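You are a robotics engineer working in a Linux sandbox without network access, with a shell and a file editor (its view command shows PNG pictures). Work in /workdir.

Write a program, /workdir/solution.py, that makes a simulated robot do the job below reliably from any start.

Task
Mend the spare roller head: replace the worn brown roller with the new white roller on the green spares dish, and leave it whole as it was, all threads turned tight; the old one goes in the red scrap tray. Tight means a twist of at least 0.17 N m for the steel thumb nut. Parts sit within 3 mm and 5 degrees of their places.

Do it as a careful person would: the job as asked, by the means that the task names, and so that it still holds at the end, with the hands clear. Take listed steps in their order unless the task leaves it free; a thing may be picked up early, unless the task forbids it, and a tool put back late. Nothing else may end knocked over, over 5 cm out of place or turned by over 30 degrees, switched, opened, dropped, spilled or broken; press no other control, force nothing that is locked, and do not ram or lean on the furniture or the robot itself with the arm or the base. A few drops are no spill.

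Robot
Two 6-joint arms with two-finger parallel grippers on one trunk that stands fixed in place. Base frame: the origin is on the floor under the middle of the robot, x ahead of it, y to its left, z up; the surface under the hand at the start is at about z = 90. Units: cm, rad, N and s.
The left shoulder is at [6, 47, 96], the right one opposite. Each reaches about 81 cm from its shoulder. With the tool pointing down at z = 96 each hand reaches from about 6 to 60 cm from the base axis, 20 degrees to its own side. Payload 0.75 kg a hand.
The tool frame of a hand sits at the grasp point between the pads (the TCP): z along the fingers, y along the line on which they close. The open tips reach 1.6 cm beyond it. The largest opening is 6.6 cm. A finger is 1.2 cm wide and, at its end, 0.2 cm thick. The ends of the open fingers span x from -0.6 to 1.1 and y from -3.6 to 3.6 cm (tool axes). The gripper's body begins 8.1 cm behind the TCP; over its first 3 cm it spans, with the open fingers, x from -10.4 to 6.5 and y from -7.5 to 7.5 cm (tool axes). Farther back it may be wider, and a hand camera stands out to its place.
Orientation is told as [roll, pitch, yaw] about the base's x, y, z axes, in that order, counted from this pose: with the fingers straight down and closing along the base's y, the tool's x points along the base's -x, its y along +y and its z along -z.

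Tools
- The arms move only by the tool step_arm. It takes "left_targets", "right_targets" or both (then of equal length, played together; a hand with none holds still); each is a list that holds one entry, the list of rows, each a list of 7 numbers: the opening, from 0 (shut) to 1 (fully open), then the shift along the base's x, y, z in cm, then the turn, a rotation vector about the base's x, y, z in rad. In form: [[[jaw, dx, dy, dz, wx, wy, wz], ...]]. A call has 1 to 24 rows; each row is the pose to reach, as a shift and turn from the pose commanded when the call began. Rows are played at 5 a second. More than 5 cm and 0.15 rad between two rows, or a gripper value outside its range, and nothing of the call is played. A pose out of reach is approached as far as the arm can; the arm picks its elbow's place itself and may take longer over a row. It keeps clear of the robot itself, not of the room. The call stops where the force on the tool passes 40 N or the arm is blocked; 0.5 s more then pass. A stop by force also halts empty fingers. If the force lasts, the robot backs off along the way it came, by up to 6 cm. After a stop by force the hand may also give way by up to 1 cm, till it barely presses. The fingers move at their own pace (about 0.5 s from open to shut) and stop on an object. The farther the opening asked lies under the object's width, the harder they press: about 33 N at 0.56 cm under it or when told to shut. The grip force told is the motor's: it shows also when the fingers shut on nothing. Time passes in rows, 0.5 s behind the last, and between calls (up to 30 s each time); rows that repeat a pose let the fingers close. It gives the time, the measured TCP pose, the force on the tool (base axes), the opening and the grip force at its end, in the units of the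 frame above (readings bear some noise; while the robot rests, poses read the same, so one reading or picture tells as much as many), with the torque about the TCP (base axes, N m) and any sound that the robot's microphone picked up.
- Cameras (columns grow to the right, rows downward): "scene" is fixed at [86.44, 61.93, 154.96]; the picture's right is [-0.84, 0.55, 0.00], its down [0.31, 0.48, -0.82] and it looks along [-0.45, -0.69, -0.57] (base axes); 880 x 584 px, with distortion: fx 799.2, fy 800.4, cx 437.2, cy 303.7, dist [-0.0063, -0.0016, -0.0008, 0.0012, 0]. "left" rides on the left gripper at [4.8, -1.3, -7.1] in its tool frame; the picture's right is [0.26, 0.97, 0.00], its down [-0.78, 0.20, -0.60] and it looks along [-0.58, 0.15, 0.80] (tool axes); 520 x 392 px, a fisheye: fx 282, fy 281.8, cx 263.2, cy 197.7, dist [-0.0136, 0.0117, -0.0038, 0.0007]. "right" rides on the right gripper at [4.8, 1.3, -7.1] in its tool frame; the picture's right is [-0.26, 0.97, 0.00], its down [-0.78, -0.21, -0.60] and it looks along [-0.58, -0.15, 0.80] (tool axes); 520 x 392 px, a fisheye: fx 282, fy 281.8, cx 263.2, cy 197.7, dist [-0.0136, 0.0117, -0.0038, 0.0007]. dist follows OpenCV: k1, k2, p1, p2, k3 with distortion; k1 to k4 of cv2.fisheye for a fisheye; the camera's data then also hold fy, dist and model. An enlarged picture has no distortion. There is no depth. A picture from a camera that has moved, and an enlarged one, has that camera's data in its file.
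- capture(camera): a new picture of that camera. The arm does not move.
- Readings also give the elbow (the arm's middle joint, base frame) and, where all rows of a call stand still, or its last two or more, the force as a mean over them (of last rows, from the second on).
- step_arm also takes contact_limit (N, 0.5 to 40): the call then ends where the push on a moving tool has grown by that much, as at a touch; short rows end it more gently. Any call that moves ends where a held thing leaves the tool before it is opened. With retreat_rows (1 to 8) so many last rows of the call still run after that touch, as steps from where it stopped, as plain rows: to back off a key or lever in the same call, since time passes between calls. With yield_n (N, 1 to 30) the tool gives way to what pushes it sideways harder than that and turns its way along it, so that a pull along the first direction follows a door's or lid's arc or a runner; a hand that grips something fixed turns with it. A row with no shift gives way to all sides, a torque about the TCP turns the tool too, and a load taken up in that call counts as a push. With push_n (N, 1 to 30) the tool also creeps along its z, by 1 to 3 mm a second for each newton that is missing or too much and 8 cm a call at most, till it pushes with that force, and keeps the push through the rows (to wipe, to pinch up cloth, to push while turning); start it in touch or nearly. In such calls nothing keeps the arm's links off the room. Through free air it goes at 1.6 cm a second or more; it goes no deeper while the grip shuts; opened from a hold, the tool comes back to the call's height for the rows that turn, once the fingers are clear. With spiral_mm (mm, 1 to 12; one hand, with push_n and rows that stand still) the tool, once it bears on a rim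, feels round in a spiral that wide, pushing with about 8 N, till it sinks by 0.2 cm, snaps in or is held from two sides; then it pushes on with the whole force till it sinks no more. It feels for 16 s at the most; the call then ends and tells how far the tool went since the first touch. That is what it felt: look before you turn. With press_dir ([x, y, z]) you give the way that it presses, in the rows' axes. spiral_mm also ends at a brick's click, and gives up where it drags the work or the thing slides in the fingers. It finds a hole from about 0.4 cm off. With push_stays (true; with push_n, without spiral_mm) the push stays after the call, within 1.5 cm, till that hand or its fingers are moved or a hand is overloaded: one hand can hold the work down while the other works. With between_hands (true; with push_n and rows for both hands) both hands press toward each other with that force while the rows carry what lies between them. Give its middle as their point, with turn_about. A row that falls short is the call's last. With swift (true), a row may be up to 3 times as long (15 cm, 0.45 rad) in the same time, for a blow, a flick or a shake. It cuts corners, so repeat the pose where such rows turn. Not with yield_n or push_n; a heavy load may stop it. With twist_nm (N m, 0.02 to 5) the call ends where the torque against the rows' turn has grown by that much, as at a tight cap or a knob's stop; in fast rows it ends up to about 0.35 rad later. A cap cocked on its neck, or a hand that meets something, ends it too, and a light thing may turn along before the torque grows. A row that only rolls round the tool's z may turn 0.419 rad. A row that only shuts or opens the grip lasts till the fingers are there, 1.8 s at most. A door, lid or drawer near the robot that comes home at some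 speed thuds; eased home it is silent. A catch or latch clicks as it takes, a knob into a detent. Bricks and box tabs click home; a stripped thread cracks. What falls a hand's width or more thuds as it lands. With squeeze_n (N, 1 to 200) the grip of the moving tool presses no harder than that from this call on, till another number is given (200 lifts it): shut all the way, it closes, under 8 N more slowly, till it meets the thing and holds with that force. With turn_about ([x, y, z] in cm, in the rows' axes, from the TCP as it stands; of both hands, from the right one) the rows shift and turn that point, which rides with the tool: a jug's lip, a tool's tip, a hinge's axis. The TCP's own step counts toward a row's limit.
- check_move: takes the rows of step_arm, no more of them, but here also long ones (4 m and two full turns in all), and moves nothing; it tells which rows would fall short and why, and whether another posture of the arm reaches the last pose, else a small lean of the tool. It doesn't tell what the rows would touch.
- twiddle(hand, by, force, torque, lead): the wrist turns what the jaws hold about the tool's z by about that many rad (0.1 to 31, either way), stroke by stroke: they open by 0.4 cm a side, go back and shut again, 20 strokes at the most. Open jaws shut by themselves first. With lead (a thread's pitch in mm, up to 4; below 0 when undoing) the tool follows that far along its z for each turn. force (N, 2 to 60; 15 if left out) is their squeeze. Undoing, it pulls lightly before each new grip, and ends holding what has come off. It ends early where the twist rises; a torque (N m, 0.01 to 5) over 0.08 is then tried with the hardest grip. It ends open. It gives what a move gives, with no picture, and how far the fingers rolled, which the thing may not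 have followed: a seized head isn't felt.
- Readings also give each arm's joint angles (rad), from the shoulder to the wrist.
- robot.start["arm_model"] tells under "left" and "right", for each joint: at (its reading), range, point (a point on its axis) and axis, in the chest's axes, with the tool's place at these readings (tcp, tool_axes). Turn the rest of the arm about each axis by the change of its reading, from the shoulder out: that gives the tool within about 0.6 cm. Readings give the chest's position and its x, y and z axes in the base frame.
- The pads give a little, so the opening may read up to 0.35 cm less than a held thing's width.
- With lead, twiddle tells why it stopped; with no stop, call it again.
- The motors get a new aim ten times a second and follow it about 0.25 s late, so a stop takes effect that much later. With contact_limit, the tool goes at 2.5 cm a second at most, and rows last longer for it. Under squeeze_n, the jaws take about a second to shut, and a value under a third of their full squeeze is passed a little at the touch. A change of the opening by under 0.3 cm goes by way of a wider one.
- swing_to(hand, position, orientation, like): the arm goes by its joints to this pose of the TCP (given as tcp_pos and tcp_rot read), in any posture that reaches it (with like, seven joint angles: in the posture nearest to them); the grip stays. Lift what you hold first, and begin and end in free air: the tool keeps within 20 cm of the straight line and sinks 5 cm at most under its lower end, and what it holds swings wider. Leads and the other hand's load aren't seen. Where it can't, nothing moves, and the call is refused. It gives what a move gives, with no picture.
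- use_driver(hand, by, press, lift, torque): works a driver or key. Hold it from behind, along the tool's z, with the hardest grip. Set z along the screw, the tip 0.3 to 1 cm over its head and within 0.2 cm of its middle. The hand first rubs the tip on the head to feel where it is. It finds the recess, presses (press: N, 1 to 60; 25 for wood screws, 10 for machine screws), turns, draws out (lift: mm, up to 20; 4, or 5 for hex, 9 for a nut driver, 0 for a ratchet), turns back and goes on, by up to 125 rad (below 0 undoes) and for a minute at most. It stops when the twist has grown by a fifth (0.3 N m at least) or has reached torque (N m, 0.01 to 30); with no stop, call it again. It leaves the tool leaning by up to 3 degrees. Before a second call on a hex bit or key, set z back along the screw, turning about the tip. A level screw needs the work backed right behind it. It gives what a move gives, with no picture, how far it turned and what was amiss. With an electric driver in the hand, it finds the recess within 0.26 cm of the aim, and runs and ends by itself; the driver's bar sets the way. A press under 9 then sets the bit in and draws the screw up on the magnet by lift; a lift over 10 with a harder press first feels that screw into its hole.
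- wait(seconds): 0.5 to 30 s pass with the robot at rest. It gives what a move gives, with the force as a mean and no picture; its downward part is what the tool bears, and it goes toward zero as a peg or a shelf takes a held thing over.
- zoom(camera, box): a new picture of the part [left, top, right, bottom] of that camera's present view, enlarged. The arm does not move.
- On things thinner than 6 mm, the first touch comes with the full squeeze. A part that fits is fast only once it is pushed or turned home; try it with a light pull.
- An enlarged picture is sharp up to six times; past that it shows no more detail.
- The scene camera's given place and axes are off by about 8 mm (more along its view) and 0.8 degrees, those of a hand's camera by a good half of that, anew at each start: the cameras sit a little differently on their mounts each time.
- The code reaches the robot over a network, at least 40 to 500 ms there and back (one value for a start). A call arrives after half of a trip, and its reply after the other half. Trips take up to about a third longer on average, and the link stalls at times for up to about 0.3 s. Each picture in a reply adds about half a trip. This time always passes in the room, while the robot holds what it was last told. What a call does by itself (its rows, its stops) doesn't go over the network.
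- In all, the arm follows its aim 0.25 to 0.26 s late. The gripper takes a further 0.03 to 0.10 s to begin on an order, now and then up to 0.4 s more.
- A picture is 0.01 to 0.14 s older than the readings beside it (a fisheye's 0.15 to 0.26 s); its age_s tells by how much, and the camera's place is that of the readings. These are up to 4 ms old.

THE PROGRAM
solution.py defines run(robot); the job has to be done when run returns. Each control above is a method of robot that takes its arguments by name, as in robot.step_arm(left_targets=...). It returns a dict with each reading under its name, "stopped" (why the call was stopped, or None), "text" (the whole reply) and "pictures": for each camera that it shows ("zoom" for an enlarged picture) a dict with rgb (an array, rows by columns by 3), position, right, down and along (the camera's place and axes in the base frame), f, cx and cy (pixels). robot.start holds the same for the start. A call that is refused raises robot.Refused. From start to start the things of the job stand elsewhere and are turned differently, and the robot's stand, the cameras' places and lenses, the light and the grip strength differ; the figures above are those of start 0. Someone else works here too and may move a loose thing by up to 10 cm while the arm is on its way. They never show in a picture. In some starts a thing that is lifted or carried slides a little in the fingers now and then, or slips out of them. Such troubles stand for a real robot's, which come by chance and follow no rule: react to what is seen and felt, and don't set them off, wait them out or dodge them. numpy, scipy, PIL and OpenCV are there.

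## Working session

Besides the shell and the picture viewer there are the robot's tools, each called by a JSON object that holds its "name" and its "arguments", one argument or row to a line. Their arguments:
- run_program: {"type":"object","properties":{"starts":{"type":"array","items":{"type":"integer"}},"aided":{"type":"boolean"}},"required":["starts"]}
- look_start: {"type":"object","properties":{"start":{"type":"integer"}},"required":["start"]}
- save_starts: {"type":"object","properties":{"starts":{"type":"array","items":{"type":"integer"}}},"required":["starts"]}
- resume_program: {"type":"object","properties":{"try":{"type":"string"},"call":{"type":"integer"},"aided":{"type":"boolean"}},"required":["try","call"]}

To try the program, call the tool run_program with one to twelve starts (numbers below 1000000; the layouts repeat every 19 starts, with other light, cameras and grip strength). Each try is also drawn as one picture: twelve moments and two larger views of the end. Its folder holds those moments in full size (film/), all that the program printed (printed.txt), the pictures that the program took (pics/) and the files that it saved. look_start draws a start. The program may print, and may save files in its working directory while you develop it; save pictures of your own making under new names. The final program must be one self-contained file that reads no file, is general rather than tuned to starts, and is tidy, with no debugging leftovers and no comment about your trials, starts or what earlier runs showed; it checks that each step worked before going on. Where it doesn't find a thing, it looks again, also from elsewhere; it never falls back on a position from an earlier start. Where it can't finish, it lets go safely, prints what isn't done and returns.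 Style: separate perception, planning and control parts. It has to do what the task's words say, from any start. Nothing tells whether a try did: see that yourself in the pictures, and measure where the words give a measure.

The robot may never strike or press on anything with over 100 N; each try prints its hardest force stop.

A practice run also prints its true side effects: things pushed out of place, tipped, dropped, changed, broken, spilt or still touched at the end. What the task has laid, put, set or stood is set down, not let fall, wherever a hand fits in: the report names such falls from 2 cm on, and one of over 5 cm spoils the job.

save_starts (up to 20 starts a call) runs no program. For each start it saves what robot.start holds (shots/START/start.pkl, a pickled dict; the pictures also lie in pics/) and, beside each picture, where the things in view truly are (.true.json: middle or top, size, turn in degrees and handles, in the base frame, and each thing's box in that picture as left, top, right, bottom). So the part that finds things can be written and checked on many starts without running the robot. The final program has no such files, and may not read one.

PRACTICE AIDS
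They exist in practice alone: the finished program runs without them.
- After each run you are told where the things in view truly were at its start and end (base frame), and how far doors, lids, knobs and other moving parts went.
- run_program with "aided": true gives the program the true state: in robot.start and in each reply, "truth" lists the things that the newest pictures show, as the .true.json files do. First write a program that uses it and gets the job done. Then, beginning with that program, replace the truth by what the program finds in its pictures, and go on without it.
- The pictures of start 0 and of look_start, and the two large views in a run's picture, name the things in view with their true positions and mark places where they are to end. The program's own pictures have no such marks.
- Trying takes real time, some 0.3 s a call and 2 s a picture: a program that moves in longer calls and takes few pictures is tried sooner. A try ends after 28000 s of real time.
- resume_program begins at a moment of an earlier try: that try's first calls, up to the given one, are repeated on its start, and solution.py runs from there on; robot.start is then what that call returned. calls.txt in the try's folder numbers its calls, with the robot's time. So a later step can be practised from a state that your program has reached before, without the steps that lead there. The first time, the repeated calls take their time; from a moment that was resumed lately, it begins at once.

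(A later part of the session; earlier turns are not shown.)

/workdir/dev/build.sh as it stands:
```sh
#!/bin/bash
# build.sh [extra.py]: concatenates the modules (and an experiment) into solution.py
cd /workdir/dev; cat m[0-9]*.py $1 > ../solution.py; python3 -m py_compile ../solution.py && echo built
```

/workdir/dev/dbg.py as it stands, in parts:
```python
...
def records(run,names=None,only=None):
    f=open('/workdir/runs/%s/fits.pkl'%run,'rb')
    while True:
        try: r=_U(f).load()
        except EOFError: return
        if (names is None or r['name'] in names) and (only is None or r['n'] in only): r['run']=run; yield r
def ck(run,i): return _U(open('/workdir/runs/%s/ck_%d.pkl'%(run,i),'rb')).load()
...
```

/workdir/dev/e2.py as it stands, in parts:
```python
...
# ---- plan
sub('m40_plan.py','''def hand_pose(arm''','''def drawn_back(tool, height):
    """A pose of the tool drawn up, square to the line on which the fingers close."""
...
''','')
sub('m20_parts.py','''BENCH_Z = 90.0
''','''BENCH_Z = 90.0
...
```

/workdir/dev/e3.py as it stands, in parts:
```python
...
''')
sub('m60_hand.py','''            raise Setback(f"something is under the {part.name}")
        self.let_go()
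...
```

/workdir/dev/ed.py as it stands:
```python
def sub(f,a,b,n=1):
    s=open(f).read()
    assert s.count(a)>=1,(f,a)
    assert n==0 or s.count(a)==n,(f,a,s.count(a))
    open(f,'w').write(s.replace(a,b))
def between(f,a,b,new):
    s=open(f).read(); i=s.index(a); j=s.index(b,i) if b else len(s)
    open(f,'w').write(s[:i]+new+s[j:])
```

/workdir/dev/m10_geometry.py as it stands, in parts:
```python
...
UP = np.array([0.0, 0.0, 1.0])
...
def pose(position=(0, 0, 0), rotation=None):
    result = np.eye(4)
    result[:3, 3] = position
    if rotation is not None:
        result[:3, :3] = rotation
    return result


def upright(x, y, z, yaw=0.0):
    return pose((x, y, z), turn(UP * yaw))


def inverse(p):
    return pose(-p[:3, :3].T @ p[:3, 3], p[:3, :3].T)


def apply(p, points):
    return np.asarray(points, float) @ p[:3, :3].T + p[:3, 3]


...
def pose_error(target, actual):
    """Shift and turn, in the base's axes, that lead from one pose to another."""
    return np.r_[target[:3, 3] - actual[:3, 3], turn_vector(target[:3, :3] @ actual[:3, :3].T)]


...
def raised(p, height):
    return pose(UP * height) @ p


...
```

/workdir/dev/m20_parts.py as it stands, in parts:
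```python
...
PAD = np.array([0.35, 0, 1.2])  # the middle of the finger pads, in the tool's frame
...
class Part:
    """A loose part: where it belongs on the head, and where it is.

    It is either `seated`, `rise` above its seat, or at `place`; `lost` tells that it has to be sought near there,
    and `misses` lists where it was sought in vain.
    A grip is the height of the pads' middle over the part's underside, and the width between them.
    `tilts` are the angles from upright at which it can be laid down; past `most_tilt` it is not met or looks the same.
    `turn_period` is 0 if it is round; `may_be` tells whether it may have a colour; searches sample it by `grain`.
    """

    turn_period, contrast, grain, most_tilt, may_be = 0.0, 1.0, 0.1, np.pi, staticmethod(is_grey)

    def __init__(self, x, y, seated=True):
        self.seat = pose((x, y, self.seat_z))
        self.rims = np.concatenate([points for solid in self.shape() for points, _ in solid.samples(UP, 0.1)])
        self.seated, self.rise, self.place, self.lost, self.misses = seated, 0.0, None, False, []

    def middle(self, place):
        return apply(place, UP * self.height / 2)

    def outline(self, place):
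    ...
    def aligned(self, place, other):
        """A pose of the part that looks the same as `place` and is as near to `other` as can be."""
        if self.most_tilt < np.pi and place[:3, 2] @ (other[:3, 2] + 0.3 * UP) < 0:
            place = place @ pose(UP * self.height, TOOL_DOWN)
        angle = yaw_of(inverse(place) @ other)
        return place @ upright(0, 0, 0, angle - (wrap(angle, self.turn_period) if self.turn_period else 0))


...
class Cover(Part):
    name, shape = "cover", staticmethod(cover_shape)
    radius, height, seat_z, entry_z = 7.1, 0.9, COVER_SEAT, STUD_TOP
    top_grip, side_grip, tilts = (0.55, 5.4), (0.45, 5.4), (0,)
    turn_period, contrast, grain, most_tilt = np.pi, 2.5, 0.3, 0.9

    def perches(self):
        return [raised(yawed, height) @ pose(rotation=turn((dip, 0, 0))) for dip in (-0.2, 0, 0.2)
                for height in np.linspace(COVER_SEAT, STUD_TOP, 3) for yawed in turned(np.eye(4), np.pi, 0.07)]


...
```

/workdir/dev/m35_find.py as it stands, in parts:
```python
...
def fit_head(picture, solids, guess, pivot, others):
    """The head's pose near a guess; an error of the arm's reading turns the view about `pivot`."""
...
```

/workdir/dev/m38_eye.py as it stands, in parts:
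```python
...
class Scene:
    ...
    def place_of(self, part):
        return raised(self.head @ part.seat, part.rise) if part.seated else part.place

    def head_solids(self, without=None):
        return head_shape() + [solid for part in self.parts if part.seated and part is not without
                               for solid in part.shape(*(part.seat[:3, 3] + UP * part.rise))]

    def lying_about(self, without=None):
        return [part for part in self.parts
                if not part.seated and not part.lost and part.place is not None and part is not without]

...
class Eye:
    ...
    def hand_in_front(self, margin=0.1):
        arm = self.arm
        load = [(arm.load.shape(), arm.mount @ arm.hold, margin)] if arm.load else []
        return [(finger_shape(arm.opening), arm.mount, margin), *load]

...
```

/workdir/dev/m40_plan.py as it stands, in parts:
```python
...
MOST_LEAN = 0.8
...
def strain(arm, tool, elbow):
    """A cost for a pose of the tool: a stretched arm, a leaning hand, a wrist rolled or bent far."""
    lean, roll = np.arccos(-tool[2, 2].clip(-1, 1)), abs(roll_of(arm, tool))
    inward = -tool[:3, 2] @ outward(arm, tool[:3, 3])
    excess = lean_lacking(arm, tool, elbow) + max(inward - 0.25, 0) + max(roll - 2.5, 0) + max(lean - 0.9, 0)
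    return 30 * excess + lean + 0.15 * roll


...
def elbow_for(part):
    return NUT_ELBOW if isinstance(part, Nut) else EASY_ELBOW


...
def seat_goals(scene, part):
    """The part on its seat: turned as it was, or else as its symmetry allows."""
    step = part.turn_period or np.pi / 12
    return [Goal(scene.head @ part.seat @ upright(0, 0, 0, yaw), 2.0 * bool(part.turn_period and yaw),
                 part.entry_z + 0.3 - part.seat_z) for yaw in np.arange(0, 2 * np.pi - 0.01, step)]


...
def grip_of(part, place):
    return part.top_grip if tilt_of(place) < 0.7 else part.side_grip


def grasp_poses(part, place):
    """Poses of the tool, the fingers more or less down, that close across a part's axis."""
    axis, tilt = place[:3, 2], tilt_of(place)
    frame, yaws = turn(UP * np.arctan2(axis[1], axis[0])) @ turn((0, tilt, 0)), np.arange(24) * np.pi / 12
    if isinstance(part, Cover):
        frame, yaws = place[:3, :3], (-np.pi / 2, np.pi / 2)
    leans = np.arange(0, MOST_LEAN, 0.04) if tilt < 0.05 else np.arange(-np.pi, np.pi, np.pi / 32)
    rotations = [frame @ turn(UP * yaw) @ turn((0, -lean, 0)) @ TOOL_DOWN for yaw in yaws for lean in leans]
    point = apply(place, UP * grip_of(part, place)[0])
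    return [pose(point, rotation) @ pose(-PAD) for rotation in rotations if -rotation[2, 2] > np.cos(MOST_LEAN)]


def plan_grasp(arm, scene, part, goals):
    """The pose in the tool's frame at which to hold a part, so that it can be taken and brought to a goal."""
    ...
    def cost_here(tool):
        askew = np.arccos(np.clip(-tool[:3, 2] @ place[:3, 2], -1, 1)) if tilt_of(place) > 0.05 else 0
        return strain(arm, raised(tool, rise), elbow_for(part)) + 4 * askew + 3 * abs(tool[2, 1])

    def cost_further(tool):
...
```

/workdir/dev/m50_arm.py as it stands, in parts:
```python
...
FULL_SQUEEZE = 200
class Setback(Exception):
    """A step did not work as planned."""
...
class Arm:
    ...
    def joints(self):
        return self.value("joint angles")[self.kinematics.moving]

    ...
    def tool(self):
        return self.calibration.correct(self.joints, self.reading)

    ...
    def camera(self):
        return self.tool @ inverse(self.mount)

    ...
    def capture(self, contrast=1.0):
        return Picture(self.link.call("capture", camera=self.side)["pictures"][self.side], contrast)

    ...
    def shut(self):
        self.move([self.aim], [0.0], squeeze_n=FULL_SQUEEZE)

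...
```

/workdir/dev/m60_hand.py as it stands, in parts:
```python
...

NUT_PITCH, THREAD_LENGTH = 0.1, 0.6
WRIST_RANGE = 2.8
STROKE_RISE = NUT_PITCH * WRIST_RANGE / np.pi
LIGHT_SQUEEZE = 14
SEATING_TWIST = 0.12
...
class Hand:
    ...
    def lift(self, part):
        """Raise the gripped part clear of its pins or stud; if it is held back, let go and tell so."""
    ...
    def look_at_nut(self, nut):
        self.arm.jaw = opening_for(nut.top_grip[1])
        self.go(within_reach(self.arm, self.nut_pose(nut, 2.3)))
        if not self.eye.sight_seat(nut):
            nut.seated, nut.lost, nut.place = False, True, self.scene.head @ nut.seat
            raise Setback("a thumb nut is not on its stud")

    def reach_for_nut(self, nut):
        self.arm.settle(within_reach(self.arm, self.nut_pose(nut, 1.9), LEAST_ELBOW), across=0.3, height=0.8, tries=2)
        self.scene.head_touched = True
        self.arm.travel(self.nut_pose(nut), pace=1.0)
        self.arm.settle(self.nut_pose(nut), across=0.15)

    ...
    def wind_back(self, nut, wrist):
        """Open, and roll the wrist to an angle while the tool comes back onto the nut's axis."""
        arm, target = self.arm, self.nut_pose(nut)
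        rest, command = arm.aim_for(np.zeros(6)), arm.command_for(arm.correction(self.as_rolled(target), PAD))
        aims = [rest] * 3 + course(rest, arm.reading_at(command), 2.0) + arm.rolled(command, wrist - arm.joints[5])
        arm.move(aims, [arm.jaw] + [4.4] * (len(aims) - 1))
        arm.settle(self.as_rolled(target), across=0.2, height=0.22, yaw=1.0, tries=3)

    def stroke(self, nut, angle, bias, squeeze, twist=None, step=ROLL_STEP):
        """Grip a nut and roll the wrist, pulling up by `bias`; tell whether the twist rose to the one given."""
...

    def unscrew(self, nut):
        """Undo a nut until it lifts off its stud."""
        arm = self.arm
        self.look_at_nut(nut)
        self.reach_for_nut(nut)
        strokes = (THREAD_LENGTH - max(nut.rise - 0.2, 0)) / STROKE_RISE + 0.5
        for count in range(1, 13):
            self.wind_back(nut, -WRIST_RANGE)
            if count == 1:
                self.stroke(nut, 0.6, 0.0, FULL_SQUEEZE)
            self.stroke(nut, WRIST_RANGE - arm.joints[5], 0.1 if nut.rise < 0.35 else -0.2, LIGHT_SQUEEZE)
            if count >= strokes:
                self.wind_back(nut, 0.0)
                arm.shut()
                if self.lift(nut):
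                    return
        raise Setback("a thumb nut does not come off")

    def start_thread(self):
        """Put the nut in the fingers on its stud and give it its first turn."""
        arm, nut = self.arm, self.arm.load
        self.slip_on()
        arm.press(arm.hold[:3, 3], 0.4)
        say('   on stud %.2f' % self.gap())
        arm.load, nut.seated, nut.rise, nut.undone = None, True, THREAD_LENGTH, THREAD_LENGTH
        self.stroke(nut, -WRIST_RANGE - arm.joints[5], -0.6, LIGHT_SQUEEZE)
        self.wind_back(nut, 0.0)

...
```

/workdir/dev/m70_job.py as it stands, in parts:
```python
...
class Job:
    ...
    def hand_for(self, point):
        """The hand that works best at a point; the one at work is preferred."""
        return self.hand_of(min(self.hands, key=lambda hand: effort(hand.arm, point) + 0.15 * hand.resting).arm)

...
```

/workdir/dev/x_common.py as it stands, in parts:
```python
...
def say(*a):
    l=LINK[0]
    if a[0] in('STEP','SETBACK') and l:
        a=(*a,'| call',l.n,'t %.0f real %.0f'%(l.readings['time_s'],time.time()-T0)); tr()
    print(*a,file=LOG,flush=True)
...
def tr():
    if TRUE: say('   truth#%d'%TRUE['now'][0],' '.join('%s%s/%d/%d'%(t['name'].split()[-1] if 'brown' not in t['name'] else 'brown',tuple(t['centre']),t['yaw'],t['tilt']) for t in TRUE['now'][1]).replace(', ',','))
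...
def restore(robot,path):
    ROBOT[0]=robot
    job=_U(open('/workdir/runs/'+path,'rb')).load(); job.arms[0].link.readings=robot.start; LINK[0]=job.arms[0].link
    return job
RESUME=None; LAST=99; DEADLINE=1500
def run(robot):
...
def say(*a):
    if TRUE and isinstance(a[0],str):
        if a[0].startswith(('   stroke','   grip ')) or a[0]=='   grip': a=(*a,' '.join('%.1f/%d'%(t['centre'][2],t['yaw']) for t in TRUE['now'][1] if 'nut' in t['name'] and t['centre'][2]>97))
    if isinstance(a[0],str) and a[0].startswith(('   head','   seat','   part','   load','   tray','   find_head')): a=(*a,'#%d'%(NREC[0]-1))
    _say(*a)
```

```bash
cd /workdir/runs; f(){ grep -v "^      s \|truth#" $1/log.txt | awk -v a="$2" -v n=$3 '$0~a && !d{p=1;d=1} p&&c++<n' | cut -c1-200; }; echo s14; f 029_start14 "call 181" 26;  echo s11;  grep -n "SETBACK\|DROPPED\|STOP" 029_start11/log.txt | cut -c1-150; echo s8;  grep -n "SETBACK\|DROPPED\|STOP" 029_start8/log.txt | cut -c1-150
```

```text
s14
SETBACK the left arm was dropped by harness | call 181 t 359 real 738
   head sup 0.50 1241 [ 0.055  0.139 -0.098] [-0.004  0.357  0.098] True #26
   seat thumb nut sup 0.62 198 [-0.015 -0.104  0.676  0.005  0.002 -0.   ] [131. 133. 135.] #27
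   head sup 0.47 831 [-0.11  -0.126 -0.017] [-0.25  -0.216 -0.273] False #28
   seat thumb nut sup 0.65 194 [ 0.031 -0.016  0.571 -0.001 -0.    -0.   ] [181. 184. 186.] #29
   grip [-0.034  0.019 -0.119] 2.34 [ 0.06  0.09 -0.1 ] 98.8/-36
   stroke 0.59 [-0.278 -0.07  -0.101] 2.34 [ 0.3 -1.1 -0.5] [-0.1  -0.01 -0.3 ] None 98.8/-34
   grip [-0.289 -0.077 -0.11 ] 2.35 [-0.14  0.   -0.1 ] 98.8/-34
   STOP 197 stopped in row 7 (left hand): the held thing left the tool; the commanded pose is now the measured one
   stroke 1.91 [-0.818 -1.532 -0.089] 0.0 [ 2.9 -2.3  0.5] [0.07 0.   0.07] stopped in row 7 (left hand): the held thing left the tool; the commanded pose is now the measured o 98.8/-46
SETBACK the left arm was stopped in row 7 (left hand): the held thing left the tool; the commanded pose is now the measured one | call 197 t 377 real 785
   head sup 0.45 744 [-1.018  0.678 -0.051] [ 0.385  0.705 -7.573] True #30
   seat thumb nut sup 0.68 190 [-0.096  0.046  0.865 -0.004 -0.003 -0.   ] [46. 47. 47.] #31
   grip [ 0.044 -0.026 -0.02 ] 2.35 [-0.12 -0.07 -0.08] 98.8/-47
   stroke 0.58 [ 0.053 -0.036  0.013] 2.35 [-1.1  3.1  0.6] [-0.09 -0.08 -0.5 ] None 98.8/-42
   grip [ 0.063 -0.035  0.278] 2.39 [-0.07  0.05  0.02] 98.8/-42
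   stroke 4.98 [ 0.079 -0.12   0.265] 2.44 [ 2.4 -1.6  1.4] [ 0.06 -0.03 -0.14] None 98.8/-42
   lifted [-0.002 -0.001  1.14 ] of 1.20 [-4.6  3.8 -2.7] 2.36
   load thumb nut sup 0.62 153 [-0.006  0.018  0.091  0.027  0.022 -0.   ] 2.36 #32
   spot cost 0.96 [51.2 22.  90. ]
   release cost 0.05 roll 0.11 tilt 0.00
   low route [[0.0, 1.2000000476837158], [10.0, 1.2000000476837158], [12.0, -0.6000000238418579], [14.0, -4.199999809265137]]
   vivid 44 0
   load thumb nut sup 0.56 154 [-0.028  0.009  0.037 -0.005  0.009  0.   ] 2.36 #33
   went 0.46
   went 0.01
s11
124:   DROPPED cover [48.534 15.666 98.086] 0.0
126:SETBACK the left arm was dropped by harness | call 130 t 318 real 659
140:   STOP 143 stopped in row 2 (left hand): the held thing left the tool; the commanded pose is now the measured one
142:SETBACK the left arm was stopped in row 2 (left hand): the held thing left the tool; the commanded pose is now the measured one | call 143 t 346 r
241:   DROPPED new roller [ 56.242  23.283 100.409] 0.01
243:SETBACK the left arm was dropped by harness | call 235 t 512 real 947
256:SETBACK the new roller is not where it was | call 243 t 527 real 975
404:   STOP 366 stopped in row 16 (left hand): the torque grew by the amount asked; the commanded pose is now the measured one
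474:   STOP 428 stopped in row 24 (left hand): the torque grew by the amount asked; the commanded pose is now the measured one
s8
52:SETBACK the thumb nut slipped out of the fingers | call 64 t 158 real 323
53:   STOP 65 stopped in row 1 (left hand): the held thing left the tool; the commanded pose is now the measured one
86:   DROPPED thumb nut [43.819 22.81  96.809] 0.0
88:SETBACK the left arm was dropped by harness | call 99 t 230 real 485
135:   DROPPED thumb nut [ 45.216   9.352 100.216] 0.0
137:SETBACK the left arm was dropped by harness | call 146 t 354 real 727
273:SETBACK the fingers missed the cover | call 224 t 547 real 1095
287:   DROPPED cover [ 47.526  22.417 100.511] 0.01
289:SETBACK the left arm was dropped by harness | call 237 t 571 real 1145
368:   DROPPED worn roller [34.988 -0.67  96.297] 0.0
370:SETBACK the left arm was dropped by harness | call 301 t 682 real 1353
410:   DROPPED new roller [57.271 19.297 91.192] 1.47
430:SETBACK the new roller slipped out of the fingers | call 353 t 790 real 1520
469:SETBACK the cover is not where it was | call 380 t 831 real 1587
573:   STOP 473 stopped in row 15 (left hand): the torque grew by the amount asked; the commanded pose is now the measured one
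644:   STOP 535 stopped in row 3 (left hand): the torque grew by the amount asked; the commanded pose is now the measured one
```

```bash
cd /workdir/dev; grep "STEP 1 " ../runs/029_start11/log.txt; grep -v "^      s \|truth#" ../runs/029_start11/log.txt | sed -n '/DROPPED cover/,/call 143/p' | cut -c1-190; echo; grep -v "^      s \|truth#" ../runs/029_start8/log.txt | grep -B6 -A3 "call 64\|call 224\|call 380" | cut -c1-190
cat > x_t.py <<'E'
def run(robot):
    job=restore(robot,'029_start11/ck_1.pkl'); scene=job.scene; nut=scene.nuts[0]
    hand=job.hand_for(scene.place_of(nut)[:3,3]); arm=hand.arm
    hand.look_at_nut(nut); hand.reach_for_nut(nut); arm.shut()
    def look():
        fit=fit_head(arm.capture(), scene.head_solids(), inverse(arm.camera) @ scene.head, apply(inverse(scene.head), arm.tool[:3, 3]), hand.eye.hand_in_front()); tr()
        say('fit',fit and (fit.support,pose_error(arm.camera@fit.place,scene.head),(inverse(fit.place)@arm.mount)[:3,3]))
    look()
    try: say('lift',hand.lift(nut))
    except Setback as e: say('setback',e)
    look()
E
./build.sh "x_common.py x_t.py"; ls ../runs/029_start11; grep -n "" ../runs/029_start11/calls.txt | sed -n '28,34p' | cut -c1-120
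```

```text
STEP 1 take the thumb nut off | call 27 t 57 real 101
   DROPPED cover [48.534 15.666 98.086] 0.0
SETBACK the left arm was dropped by harness | call 130 t 318 real 659
   head sup 0.43 880 [ 0.129  0.077 -0.018] [-0.158 -0.463 -0.063] True #18
   seat cover sup 0.73 852 [-0.039  0.094 -0.004 -0.001  0.002  0.003] [129. 138. 135.] #19
   grasp cover left cost 0.30 roll -0.91 lean 0.16 crowd 0.00 strain 0.30
   head sup 0.45 956 [-0.068 -0.039  0.013] [ 0.039 -0.513  0.168] False #20
   gripped cover 5.3 32.7
   lifted [0.011 0.005 1.651] of 2.70 [-6.   4.9 -4. ] 5.3
   lifted [-0.057  0.028  2.879] of 2.70 [-7.2  4.  -4.1] 5.3
   load cover sup 0.70 741 [ 0.009  0.026  0.004 -0.003 -0.003 -0.001] 5.3 #21
   spot cost 1.66 [48.4 42.  90. ]
   release cost 0.54 roll 0.12 tilt 0.00
   low route [[0.0, 1.100000023841858], [16.0, 1.2999999523162842], [19.0, -4.699999809265137], [20.0, -5.800000190734863], [25.0, -5.900000095367432], [26.0, -7.300000190734863], [27.0, -7.
   STOP 143 stopped in row 2 (left hand): the held thing left the tool; the commanded pose is now the measured one
SETBACK the left arm was stopped in row 2 (left hand): the held thing left the tool; the commanded pose is now the measured one | call 143 t 346 real 710

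   stroke 5.58 [ 0.024 -0.097 -0.003] 2.37 [ 4.4 -3.7  2.2] [ 0.09 -0.15 -0.07] None 98.8/18 98.2/-90
   grip [-0.065 -0.053  0.002] 2.38 [ 0.07 -0.02 -0.06] 98.8/18 98.2/-90
   stroke 5.58 [ 0.051 -0.045  0.063] 2.39 [ 2.4 -2.2  4.8] [ 0.   -0.09 -0.03] None 98.9/-17 98.2/-90
   grip [-0.095 -0.034  0.071] 2.44 [ 0.07 -0.02 -0.05] 98.8/-17 98.2/-90
   stroke 5.58 [-0.042  0.045  0.117] 2.44 [ 2.5 -2.7  1.9] [ 0.03  0.02 -0.04] None 98.9/-57 98.2/-90
   lifted [-0.038  0.037  1.527] of 1.20 [-5.6  4.5 -2.6] 0.0
SETBACK the thumb nut slipped out of the fingers | call 64 t 158 real 323
   STOP 65 stopped in row 1 (left hand): the held thing left the tool; the commanded pose is now the measured one
   head sup 0.40 1145 [ 0.032 -0.017 -0.   ] [ 0.015 -0.084 -0.147] True #9
   seat thumb nut sup 0.59 187 [ 0.051  0.049  0.497 -0.002  0.005  0.   ] [205. 215. 223.] #10
--
      fit same 0.75 221
   part thumb nut sup 0.75 221 tilt 0.01 [ 61.26  -25.294  90.934] [ 0.195  0.068  0.12  -0.001  0.006 -0.001] [96. 88. 84.] #68
STEP 3 take the cover off | call 213 t 529 real 1073
   grasp cover left cost 0.20 roll -0.83 lean 0.08 crowd 0.00 strain 0.20
   head sup 0.36 1032 [-0.031 -0.007 -0.055] [0.061 0.549 0.341] False #69
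   gripped cover 5.67 33.3
SETBACK the fingers missed the cover | call 224 t 547 real 1095
   head sup 0.43 800 [-0.036 -0.039 -0.021] [-0.266 -0.166 -0.323] True #70
   seat cover sup 0.72 800 [0.058 0.088 0.081 0.002 0.    0.002] [118. 132. 134.] #71
   grasp cover left cost 0.25 roll -0.84 lean 0.12 crowd 0.00 strain 0.25
--
STEP 8 put the cover on | call 378 t 826 real 1575
   grasp cover left cost 0.66 roll 0.10 lean 0.08 crowd 0.36 strain 0.10
      fit same 0.05 913
      fit resting 0.07 775 tilt 0.01
      fit leaning 0.38 607 tilt 0.87 z 90.18
   part cover sup 0.38 607 tilt 0.87 [52.025 29.605 94.3  ] [ 0.793 -0.694  4.099 -0.93   0.002  1.214] [144. 143. 126.] #110
SETBACK the cover is not where it was | call 380 t 831 real 1587
      fit same 0.05 933
      fit resting 0.41 782 tilt 0.01
      fit leaning 0.69 663 tilt 0.07 z 89.94
built
calls.txt
ck_0.pkl
ck_1.pkl
ck_10.pkl
ck_11.pkl
ck_2.pkl
ck_3.pkl
ck_4.pkl
ck_5.pkl
ck_6.pkl
ck_7.pkl
ck_8.pkl
ck_9.pkl
film
film.png
fits.pkl
log.txt
pics
printed.txt
solution.py
28:28 60.5 s step_arm
29:29 60.9 s capture
30:30 61.7 s zoom
31:31 63.3 s step_arm
32:32 64.9 s step_arm
33:33 68.0 s step_arm
34:34 69.5 s step_arm
```

```bash
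cd /workdir/runs; grep -v "^      s \|truth#" 029_start8/log.txt | grep -A14 "call 64" | cut -c1-160 | tail -12; grep -o "truth#[0-9]*\| cover([^)]*)/[-0-9]*/[0-9]*\| tray([^)]*)/[-0-9]*" 029_start8/log.txt | tr -d '\n' | sed 's/truth/\n/g' | cut -c1-100; grep -h "vivid" 029_start*/log.txt | awk '{printf "%s/%s ",$3,$2}'; echo; grep -h -A3 "   down" 029_start*/log.txt | grep "   part" | awk '{for(i=1;i<=NF;i++) if($i=="sup") printf "%s:%s ",$(i-1),$(i+1)}'
```

```text
   seat thumb nut sup 0.59 187 [ 0.051  0.049  0.497 -0.002  0.005  0.   ] [205. 215. 223.] #10
   head sup 0.55 881 [-0.114  0.103  0.024] [0.499 0.579 0.366] False #11
   seat thumb nut sup 0.56 194 [0.007 0.003 0.533 0.002 0.    0.   ] [154. 163. 171.] #12
   grip [ 0.032 -0.074 -0.081] 2.36 [-0.02 -0.07  0.03] 98.9/-55 98.2/-90
   stroke 0.59 [ 0.047 -0.074 -0.061] 2.36 [ 0.3  0.5 -0.1] [ 0.01 -0.05 -0.04] None 98.9/-21 98.2/-90
   grip [ 0.077 -0.084 -0.059] 2.39 [ 0.02 -0.02  0.01] 98.9/-21 98.2/-90
   stroke 4.99 [ 0.066 -0.097 -0.064] 2.39 [ 0.4  0.3 -0.1] [-0.03 -0.06 -0.01] None 98.9/-95 98.2/-90
   grip [ 0.034 -0.049  0.072] 2.38 [-0.01 -0.01 -0.01] 98.9/-93 98.2/-90
   stroke 5.59 [-0.014 -0.096  0.114] 2.38 [-1.1  0.7 -0.2] [ 0.04 -0.06 -0.04] None 98.9/-133 98.2/-90
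   grip [-0.069 -0.081  0.145] 2.42 [-0.02 -0.06 -0.08] 98.8/-136 98.2/-90
   stroke 5.58 [-0.011  0.018  0.188] 2.42 [ 0.1  0.4 -0.5] [ 0.01 -0.09  0.  ] None 98.9/-176 98.2/-90
   grip [-0.034 -0.056  0.038] 2.43 [-0.03 -0.07 -0.04] 98.9/-174 98.2/-90

#27 cover(43.0,10.0,97.0)/-90/0
#64 cover(43.0,10.0,97.0)/-90/0 tray(42.8,-13.9,91.2)/-55
#99 cover(43.0,10.0,97.0)/-90/0
#107 cover(43.0,10.0,97.0)/-90/0 tray(42.8,-13.9,91.2)/-55
#146 cover(43.1,10.1,97.0)/-90/0 tray(42.8,-13.9,91.2)/-55
#213 cover(43.1,10.1,97.0)/-90/0 tray(42.8,-13.9,91.2)/-55
#224 cover(43.1,10.1,97.0)/-90/0 tray(42.8,-13.9,91.2)/-55
#237 cover(49.1,20.6,91.4)/0/8
#264 cover(50.5,29.9,90.4)/-12/0
#282 cover(50.5,29.9,90.4)/-12/0 tray(42.8,-13.9,91.2)/-55
#301 cover(50.5,29.9,90.4)/-12/0 tray(42.8,-13.9,91.2)/-55
#327 cover(50.5,29.9,90.4)/-12/0 tray(42.8,-14.6,91.2)/-54
#353 cover(50.5,29.9,90.4)/-12/0 tray(42.8,-14.6,91.2)/-54
#357 cover(50.5,29.9,90.4)/-12/0 tray(42.8,-14.6,91.2)/-54
#378 cover(50.5,29.9,90.4)/-12/0 tray(42.8,-14.6,91.2)/-54
#380 cover(43.9,29.2,90.4)/-13/0
#411 cover(43.0,10.0,97.0)/-90/0 tray(42.8,-14.6,91.2)/-54
#486 cover(42.9,9.9,97.0)/-90/0 tray(42.8,-14.6,91.2)/-54
#545 cover(42.9,9.9,97.0)/-90/0 tray(42.8,-14.6,91.2)/-54
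#548 cover(42.9,9.9,97.0)/-90/0 tray(42.8,-14.6,91.2)/-54
0/41 0/56 0/77 0/53 132/132 0/56 0/44 0/33 0/33 0/15 0/23 0/38 0/62 170/170 0/44 0/916 0/54 40/40 0/44 0/71 0/946 0/91 0/42 
nut:0.64 plate:0.82 roller:0.63 nut:0.63 nut:0.64 plate:0.76 roller:0.63 nut:0.65 cover:0.63 plate:0.75 roller:0.74 nut:0.63 nut:0.70 cover:0.66 plate:0.84 
```

{"name": "resume_program", "arguments": {
  "try": "029_start11",
  "call": 27,
  "aided": true
}}

```text
start 11: the program ran to its end; ended at 80 s after 16 calls; force stops 0; side effects: none; picture: runs/030_start11/film.png
truly, at the start (base frame, cm): white roller middle [59.6, 25.3, 91.1], turned -25.0 degrees; white roller middle [49.1, 13.2, 94.7], turned -90.0 degrees; white roller middle [49.1, 16.8, 94.7], turned -90.0 degrees; black rotor plate middle [48.0, 15.0, 96.8], turned -90.0 degrees; clear head cover middle [48.0, 15.0, 97.0], turned -90.0 degrees; steel thumb nut middle [48.0, 20.2, 98.2], turned -90.0 degrees; steel thumb nut middle [48.0, 9.8, 98.2], turned -90.0 degrees; worn brown roller middle [45.9, 15.0, 94.7], turned -90.0 degrees; red scrap tray top [52.5, -10.4, 90.4], turned -64.0 degrees; spare roller head middle [48.0, 15.0, 94.2], turned -90.0 degrees; red scrap tray middle [52.5, -10.4, 91.2], turned -64.0 degrees; green spares dish middle [53.1, 1.5, 90.4], turned -111.0 degrees; pump plug middle [60.7, -32.7, 107.0], turned -90.0 degrees
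truly, at the end (base frame, cm): white roller middle [59.6, 25.3, 91.1], turned -25.0 degrees; white roller middle [49.0, 13.2, 94.7], turned -89.0 degrees; white roller middle [48.9, 16.9, 94.7], turned -89.0 degrees; black rotor plate middle [47.9, 15.0, 96.8], turned -89.0 degrees; clear head cover middle [47.9, 15.0, 97.0], turned -89.0 degrees; steel thumb nut middle [47.9, 20.2, 98.2], turned -90.0 degrees; steel thumb nut middle [48.0, 9.8, 98.2], turned -89.0 degrees; worn brown roller middle [45.8, 15.0, 94.7], turned -89.0 degrees; red scrap tray top [52.5, -10.4, 90.4], turned -64.0 degrees; spare roller head middle [47.9, 15.0, 94.2], turned -89.0 degrees; green spares dish middle [53.1, 1.5, 90.4], turned -111.0 degrees; laptop memory module middle [73.6, 9.3, 90.5], turned 72.0 degrees; memory module middle [75.1, 11.0, 90.2], turned -99.0 degrees; red scrap tray middle [52.5, -10.4, 91.2], turned -64.0 degrees; memory module middle [78.3, 13.7, 90.1], turned -99.0 degrees; flow cell middle [81.8, 27.2, 94.3], turned -112.0 degrees
```

```bash
cd /workdir/runs; grep -v "^      s " 030_start11/log.txt | cut -c1-260; grep -c "" 029_start8/log.txt; grep -v "^      s " 029_start8/log.txt | sed -n '/DROPPED worn/,/call 327/p' | grep -v "fit \|truth" | cut -c1-170 | head -30
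```

```text
   head sup 0.57 890 [ 0.126 -0.115 -0.036] [0.427 0.019 0.154] False #0
   seat thumb nut sup 0.57 194 [ 0.011  0.01  -0.033  0.001 -0.003 -0.   ] [148.  149.  148.5] #1
   truth#39 roller(59.6,25.3,91.1)/-25/0 roller(49.0,13.2,94.7)/-90/0 roller(49.0,16.8,94.7)/-90/0 plate(48.0,15.0,96.8)/-90/0 cover(48.0,15.0,97.0)/-90/0 nut(48.0,20.2,98.2)/-90/0 nut(48.0,9.8,98.2)/-90/0 brown(45.9,15.0,94.7)/-90/0 head(48.0,15.0,94.2)/-90/0
fit (np.float64(0.6510638811503267), array([-0.011, -0.039, -0.001, -0.002,  0.002, -0.004]), array([0.212, 5.064, 9.656]))
   lifted [-0.123  0.023  0.026] of 1.80 [ -7.5   4.2 -15.7] 2.38
lift False
   truth#43 roller(59.6,25.3,91.1)/-25/0 roller(49.0,13.2,94.7)/-89/0 roller(48.9,16.9,94.7)/-89/0 plate(47.9,15.0,96.8)/-89/0 cover(47.9,15.0,97.0)/-89/0 nut(47.9,20.2,98.2)/-90/0 nut(48.0,9.8,98.2)/-89/0 brown(45.8,15.0,94.7)/-89/0 head(47.9,15.0,94.2)/-89/0
fit (np.float64(0.5425772132362073), array([-0.043,  0.016, -0.012,  0.   , -0.005,  0.012]), array([0.194, 5.104, 9.762]))
663
   DROPPED worn roller [34.988 -0.67  96.297] 0.0
SETBACK the left arm was dropped by harness | call 301 t 682 real 1353
   part worn roller sup 0.67 178 tilt 1.58 [37.43  -7.85  91.094] [ 0.142  0.028  0.04  -1.698 -1.161 -0.009] [127.   96.5  59.5] #91
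   part worn roller sup 0.69 177 tilt 1.59 [37.825 -8.001 90.643] [ 0.406 -0.168 -0.446 -0.004 -0.007 -0.02 ] [94.5 64.5 37. ] #92
   grasp worn roller right cost 9.14 roll -0.31 lean 0.71 crowd 1.71 strain 0.75
   part worn roller sup 0.77 175 tilt 1.55 [37.3   -7.834 90.863] [-0.528  0.171  0.179 -0.02   0.031  0.005] [55.5 36.5 19. ] #93
   gripped worn roller 1.37 33.4
   lifted [-0.068  0.014  1.268] of 1.00 [ 0.3 -0.3 -3.2] 1.37
   load worn roller sup 0.77 117 [ 0.115 -0.014 -0.114  0.012 -0.015 -0.   ] 1.37 #94
   release cost 3.32 roll 2.16 tilt 0.00
   low route [[0.0, 2.9000000953674316], [14.0, 3.0999999046325684], [21.0, 2.799999952316284]]
   vivid 40 40
   load worn roller sup 0.78 117 [ 0.002  0.001  0.001 -0.002 -0.     0.   ] 1.37 #95
   went 0.06
   down [ 0.278  0.117  0.619 -0.    -0.015  0.007]
   part worn roller sup 0.74 173 tilt 0.01 [ 42.915 -13.843  91.924] [-0.142 -0.088 -0.195  0.004  0.006 -0.   ] [100.5  68.   38.5] #96
STEP 6 put the new roller on | call 327 t 732 real 1418
```

```bash
cd /workdir/dev; cat > e1.py <<'E'
exec(open('ed.py').read())
between('m60_hand.py','    def unscrew(self, nut):','    def start_thread','''    def lift_nut(self, nut):
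        self.wind_back(nut, 0.0)
        self.arm.shut()
        return self.lift(nut)

    def unscrew(self, nut):
        """Undo a nut until it lifts off its stud: with the hardest grip while it resists, else fast and lightly."""
        self.look_at_nut(nut)
        self.reach_for_nut(nut)
        if nut.rise > NUT_LOOSE and self.lift_nut(nut):
            return
        strokes, resists = (THREAD_LENGTH - max(nut.rise - 0.2, 0)) / STROKE_RISE + 0.5, True
        for _ in range(15):
            self.wind_back(nut, -WRIST_RANGE)
            if resists:
                self.stroke(nut, 0.6, 0.0, FULL_SQUEEZE)
            bias = 0.1 if nut.rise < 0.35 else -0.2
            resists = self.stroke(nut, WRIST_RANGE - self.arm.joints[5], bias, LIGHT_SQUEEZE, SEATING_TWIST)
            strokes -= not resists
            if (strokes <= 0 or (resists and nut.rise > NUT_LOOSE)) and self.lift_nut(nut):
                return
        raise Setback("a thumb nut does not come off")

''')
sub('m60_hand.py','NUT_PITCH, THREAD_LENGTH = 0.1, 0.6','NUT_PITCH, THREAD_LENGTH, NUT_LOOSE = 0.1, 0.6, 0.45')
sub('m40_plan.py','''    point = apply(place, UP * grip_of(part, place)[0])
    return [pose(point, rotation) @ pose(-PAD) for rotation in rotations if -rotation[2, 2] > np.cos(MOST_LEAN)]
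''','''    points = [apply(place, np.array([0, along, grip_of(part, place)[0]])) for along in part.grip_offsets]
    return [pose(point, rotation) @ pose(-PAD)
            for rotation in rotations if -rotation[2, 2] > np.cos(MOST_LEAN) for point in points]
''')
sub('m40_plan.py','''        return strain(arm, raised(tool, rise), elbow_for(part)) + 4 * askew + 3 * abs(tool[2, 1])
''','''        off_centre = abs(apply(inverse(place) @ tool, PAD)[1])
        return strain(arm, raised(tool, rise), elbow_for(part)) + 4 * askew + 3 * abs(tool[2, 1]) + 0.8 * off_centre
''')
sub('m20_parts.py','''    A grip is the height of the pads' middle over the part's underside, and the width between them.
''','''    A grip is the height of the pads' middle over the part's underside, and the width between them;
    `grip_offsets` are the places along its y at which it may be gripped.
''')
sub('m20_parts.py','''1.0, 0.1, np.pi, staticmethod(is_grey)
''','''1.0, 0.1, np.pi, staticmethod(is_grey)
    grip_offsets = (0,)
''')
sub('m20_parts.py','''np.pi, 2.5, 0.3, 0.9
''','''np.pi, 2.5, 0.3, 0.9
    grip_offsets = (0, -2, 2, -3.5, 3.5, -5, 5)
''')
E
python3 e1.py; grep -v "^      s \|truth#" ../runs/029_start14/log.txt | sed -n '/DROPPED cover/,/call 262/p' | cut -c1-190; grep -n "def room" -A16 m10_geometry.py
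```

```text
   DROPPED cover [ 45.717  26.223 100.273] 0.0
SETBACK the left arm was dropped by harness | call 240 t 438 real 870
      fit same 0.54 960
      fit resting 0.55 960 tilt 0.00
      fit leaning 0.76 1029 tilt 0.34 z 90.07
   part cover sup 0.76 1029 tilt 0.34 [47.781 24.288 91.413] [ 0.311 -0.903  0.988  0.476  0.201 -3.054] [132. 142. 137.] #38
      fit same 0.70 938
      fit leaning 0.71 939 tilt 0.36 z 89.92
   part cover sup 0.70 938 tilt 0.35 [47.772 24.222 91.299] [-0.004 -0.066 -0.112 -0.001 -0.013 -0.001] [118. 126. 119.] #39
   grasp cover left cost 23.51 roll -0.66 lean 0.52 crowd 20.30 strain 0.62
SETBACK the hand cannot get at the cover | call 246 t 449 real 893
   head sup 0.70 878 [ 0.133  0.015 -0.034] [ 0.148 -0.37  -0.243] True #40
   seat cover sup 0.11 871 [-0.034 -0.039 -0.131 -0.     0.001  0.001] [74. 76. 80.] #41
      fit same 0.26 605
      fit resting 0.37 634 tilt 0.03
      fit leaning 0.77 642 tilt 0.34 z 89.94
   part cover sup 0.77 642 tilt 0.34 [47.64  24.348 91.308] [ 0.029 -1.308  0.884  0.493  0.176 -3.004] [109. 116. 107.] #43
      fit same 0.73 926
   part cover sup 0.73 926 tilt 0.35 [47.756 24.209 91.335] [ 0.117 -0.138  0.027  0.002 -0.003  0.002] [121. 130. 122.] #44
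   grasp cover left cost 23.28 roll -0.66 lean 0.45 crowd 20.53 strain 0.55
SETBACK the hand cannot get at the cover | call 255 t 467 real 920
   head sup 0.70 881 [-0.017  0.    -0.017] [ 0.076 -0.332  0.024] False #45
   seat cover sup 0.11 891 [-0.006 -0.023 -0.092 -0.     0.     0.002] [72. 74. 77.] #46
      fit same 0.34 639
      fit resting 0.39 641 tilt 0.01
      fit leaning 0.78 651 tilt 0.35 z 89.92
   part cover sup 0.78 651 tilt 0.35 [47.786 24.266 91.327] [ 0.008 -1.446  0.904  0.5    0.169 -3.005] [115. 121. 113.] #48
      fit same 0.70 938
      fit resting 0.52 896 tilt 0.03
      fit leaning 0.70 937 tilt 0.36 z 90.01
   part cover sup 0.70 938 tilt 0.35 [47.788 24.224 91.395] [ 0.002 -0.036  0.069  0.012 -0.001  0.006] [128. 139. 133.] #49
   grasp cover left cost 23.36 roll -0.66 lean 0.46 crowd 20.59 strain 0.55
SETBACK the hand cannot get at the cover | call 262 t 478 real 948
214:def room(points, bodies):
215-    """How far each point is from the nearest of some bodies, given as (solids, pose)."""
216-    distances = []
217-    for solids, place in bodies:
218-        local = apply(inverse(place), points)
219-        distances += [solid.distance(local) for solid in solids]
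220-    return np.min(distances, axis=0)
221-
222-
223-def visible_edges(solids, place, others, spacing):
224-    """Points and tangents, in the body's frame, of the edges that a camera at the origin sees.
225-
226-    `others` lists (solids, pose in the camera's frame, margin) of what may stand in front.
227-    """
228-    eye = inverse(place)[:3, 3]
229-    found = [(p, t, np.full(len(p), 100 * i + j)) for i, solid in enumerate(solids)
230-             for j, (p, t) in enumerate(solid.samples(eye, spacing))]
```

```bash
cd /workdir/dev; cat > t12.py <<'E'
exec(open('dbg.py').read())
import time
def say(*a): print(*a)
job=ck('029_start14',3); scene=job.scene; c=scene.cover
for r in records('029_start14',only=[39]):
    c.seated=False; c.place=c.aligned(r['args'][0].camera@r['res'].place,np.eye(4))
print(c.place,[ (p.name,p.place[:3,3]) for p in scene.lying_about()],scene.head[:3,3])
t=time.time(); h=plan_grasp(job.arms[0],scene,c,()); print(h,time.time()-t)
tool=c.place@inverse(h); print(tool)
c.seated=True; t=time.time(); h=plan_grasp(job.arms[0],scene,c,()); print(h[:3,3],time.time()-t)
c.seated=False; c.place=upright(50,30,90,0.3); t=time.time(); h=plan_grasp(job.arms[0],scene,c,seat_goals(scene,c)); print(h[:3,3],time.time()-t)
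E
python3 t12.py
```

```text
[[ 0.864 -0.396 -0.312 47.912]
 [ 0.372  0.918 -0.134 24.283]
 [ 0.339 -0.001  0.941 90.876]
 [ 0.     0.     0.     1.   ]] [('thumb nut', array([40.518, 29.154, 89.938])), ('thumb nut', array([51.499, 21.973, 89.967])), ('cover', array([47.912, 24.283, 90.876])), ('new roller', array([38.539,  1.437, 90.172]))] [41.118 17.113 90.   ]
   grasp cover left cost 7.46 roll -0.71 lean 0.45 crowd 1.91 strain 0.56
[[-0.     0.957 -0.29  -2.84 ]
 [ 1.    -0.    -0.     0.   ]
 [ 0.    -0.29  -0.957  2.742]
 [ 0.     0.     0.     1.   ]] 0.09870672225952148
[[-0.288  0.864  0.413 45.96 ]
 [ 0.918  0.372 -0.139 27.269]
 [-0.274  0.339 -0.9   92.567]
 [ 0.     0.     0.     1.   ]]
   grasp cover left cost 0.11 roll -0.71 lean 0.00 crowd 0.00 strain 0.11
[ 0.35 -0.    1.75] 0.024843454360961914
   grasp cover left cost 0.34 roll -0.90 lean 0.00 crowd 0.10 strain 0.13
[0.35 0.   1.75] 0.03217959403991699
```

```bash
cd /workdir/dev; sed -i 's/DEADLINE=1500/DEADLINE=2200/' x_common.py; ./build.sh "x_common.py"; df -h /workdir | tail -1
```

```text
built
/dev/vda        252G  4.3G   77G   6% /
```

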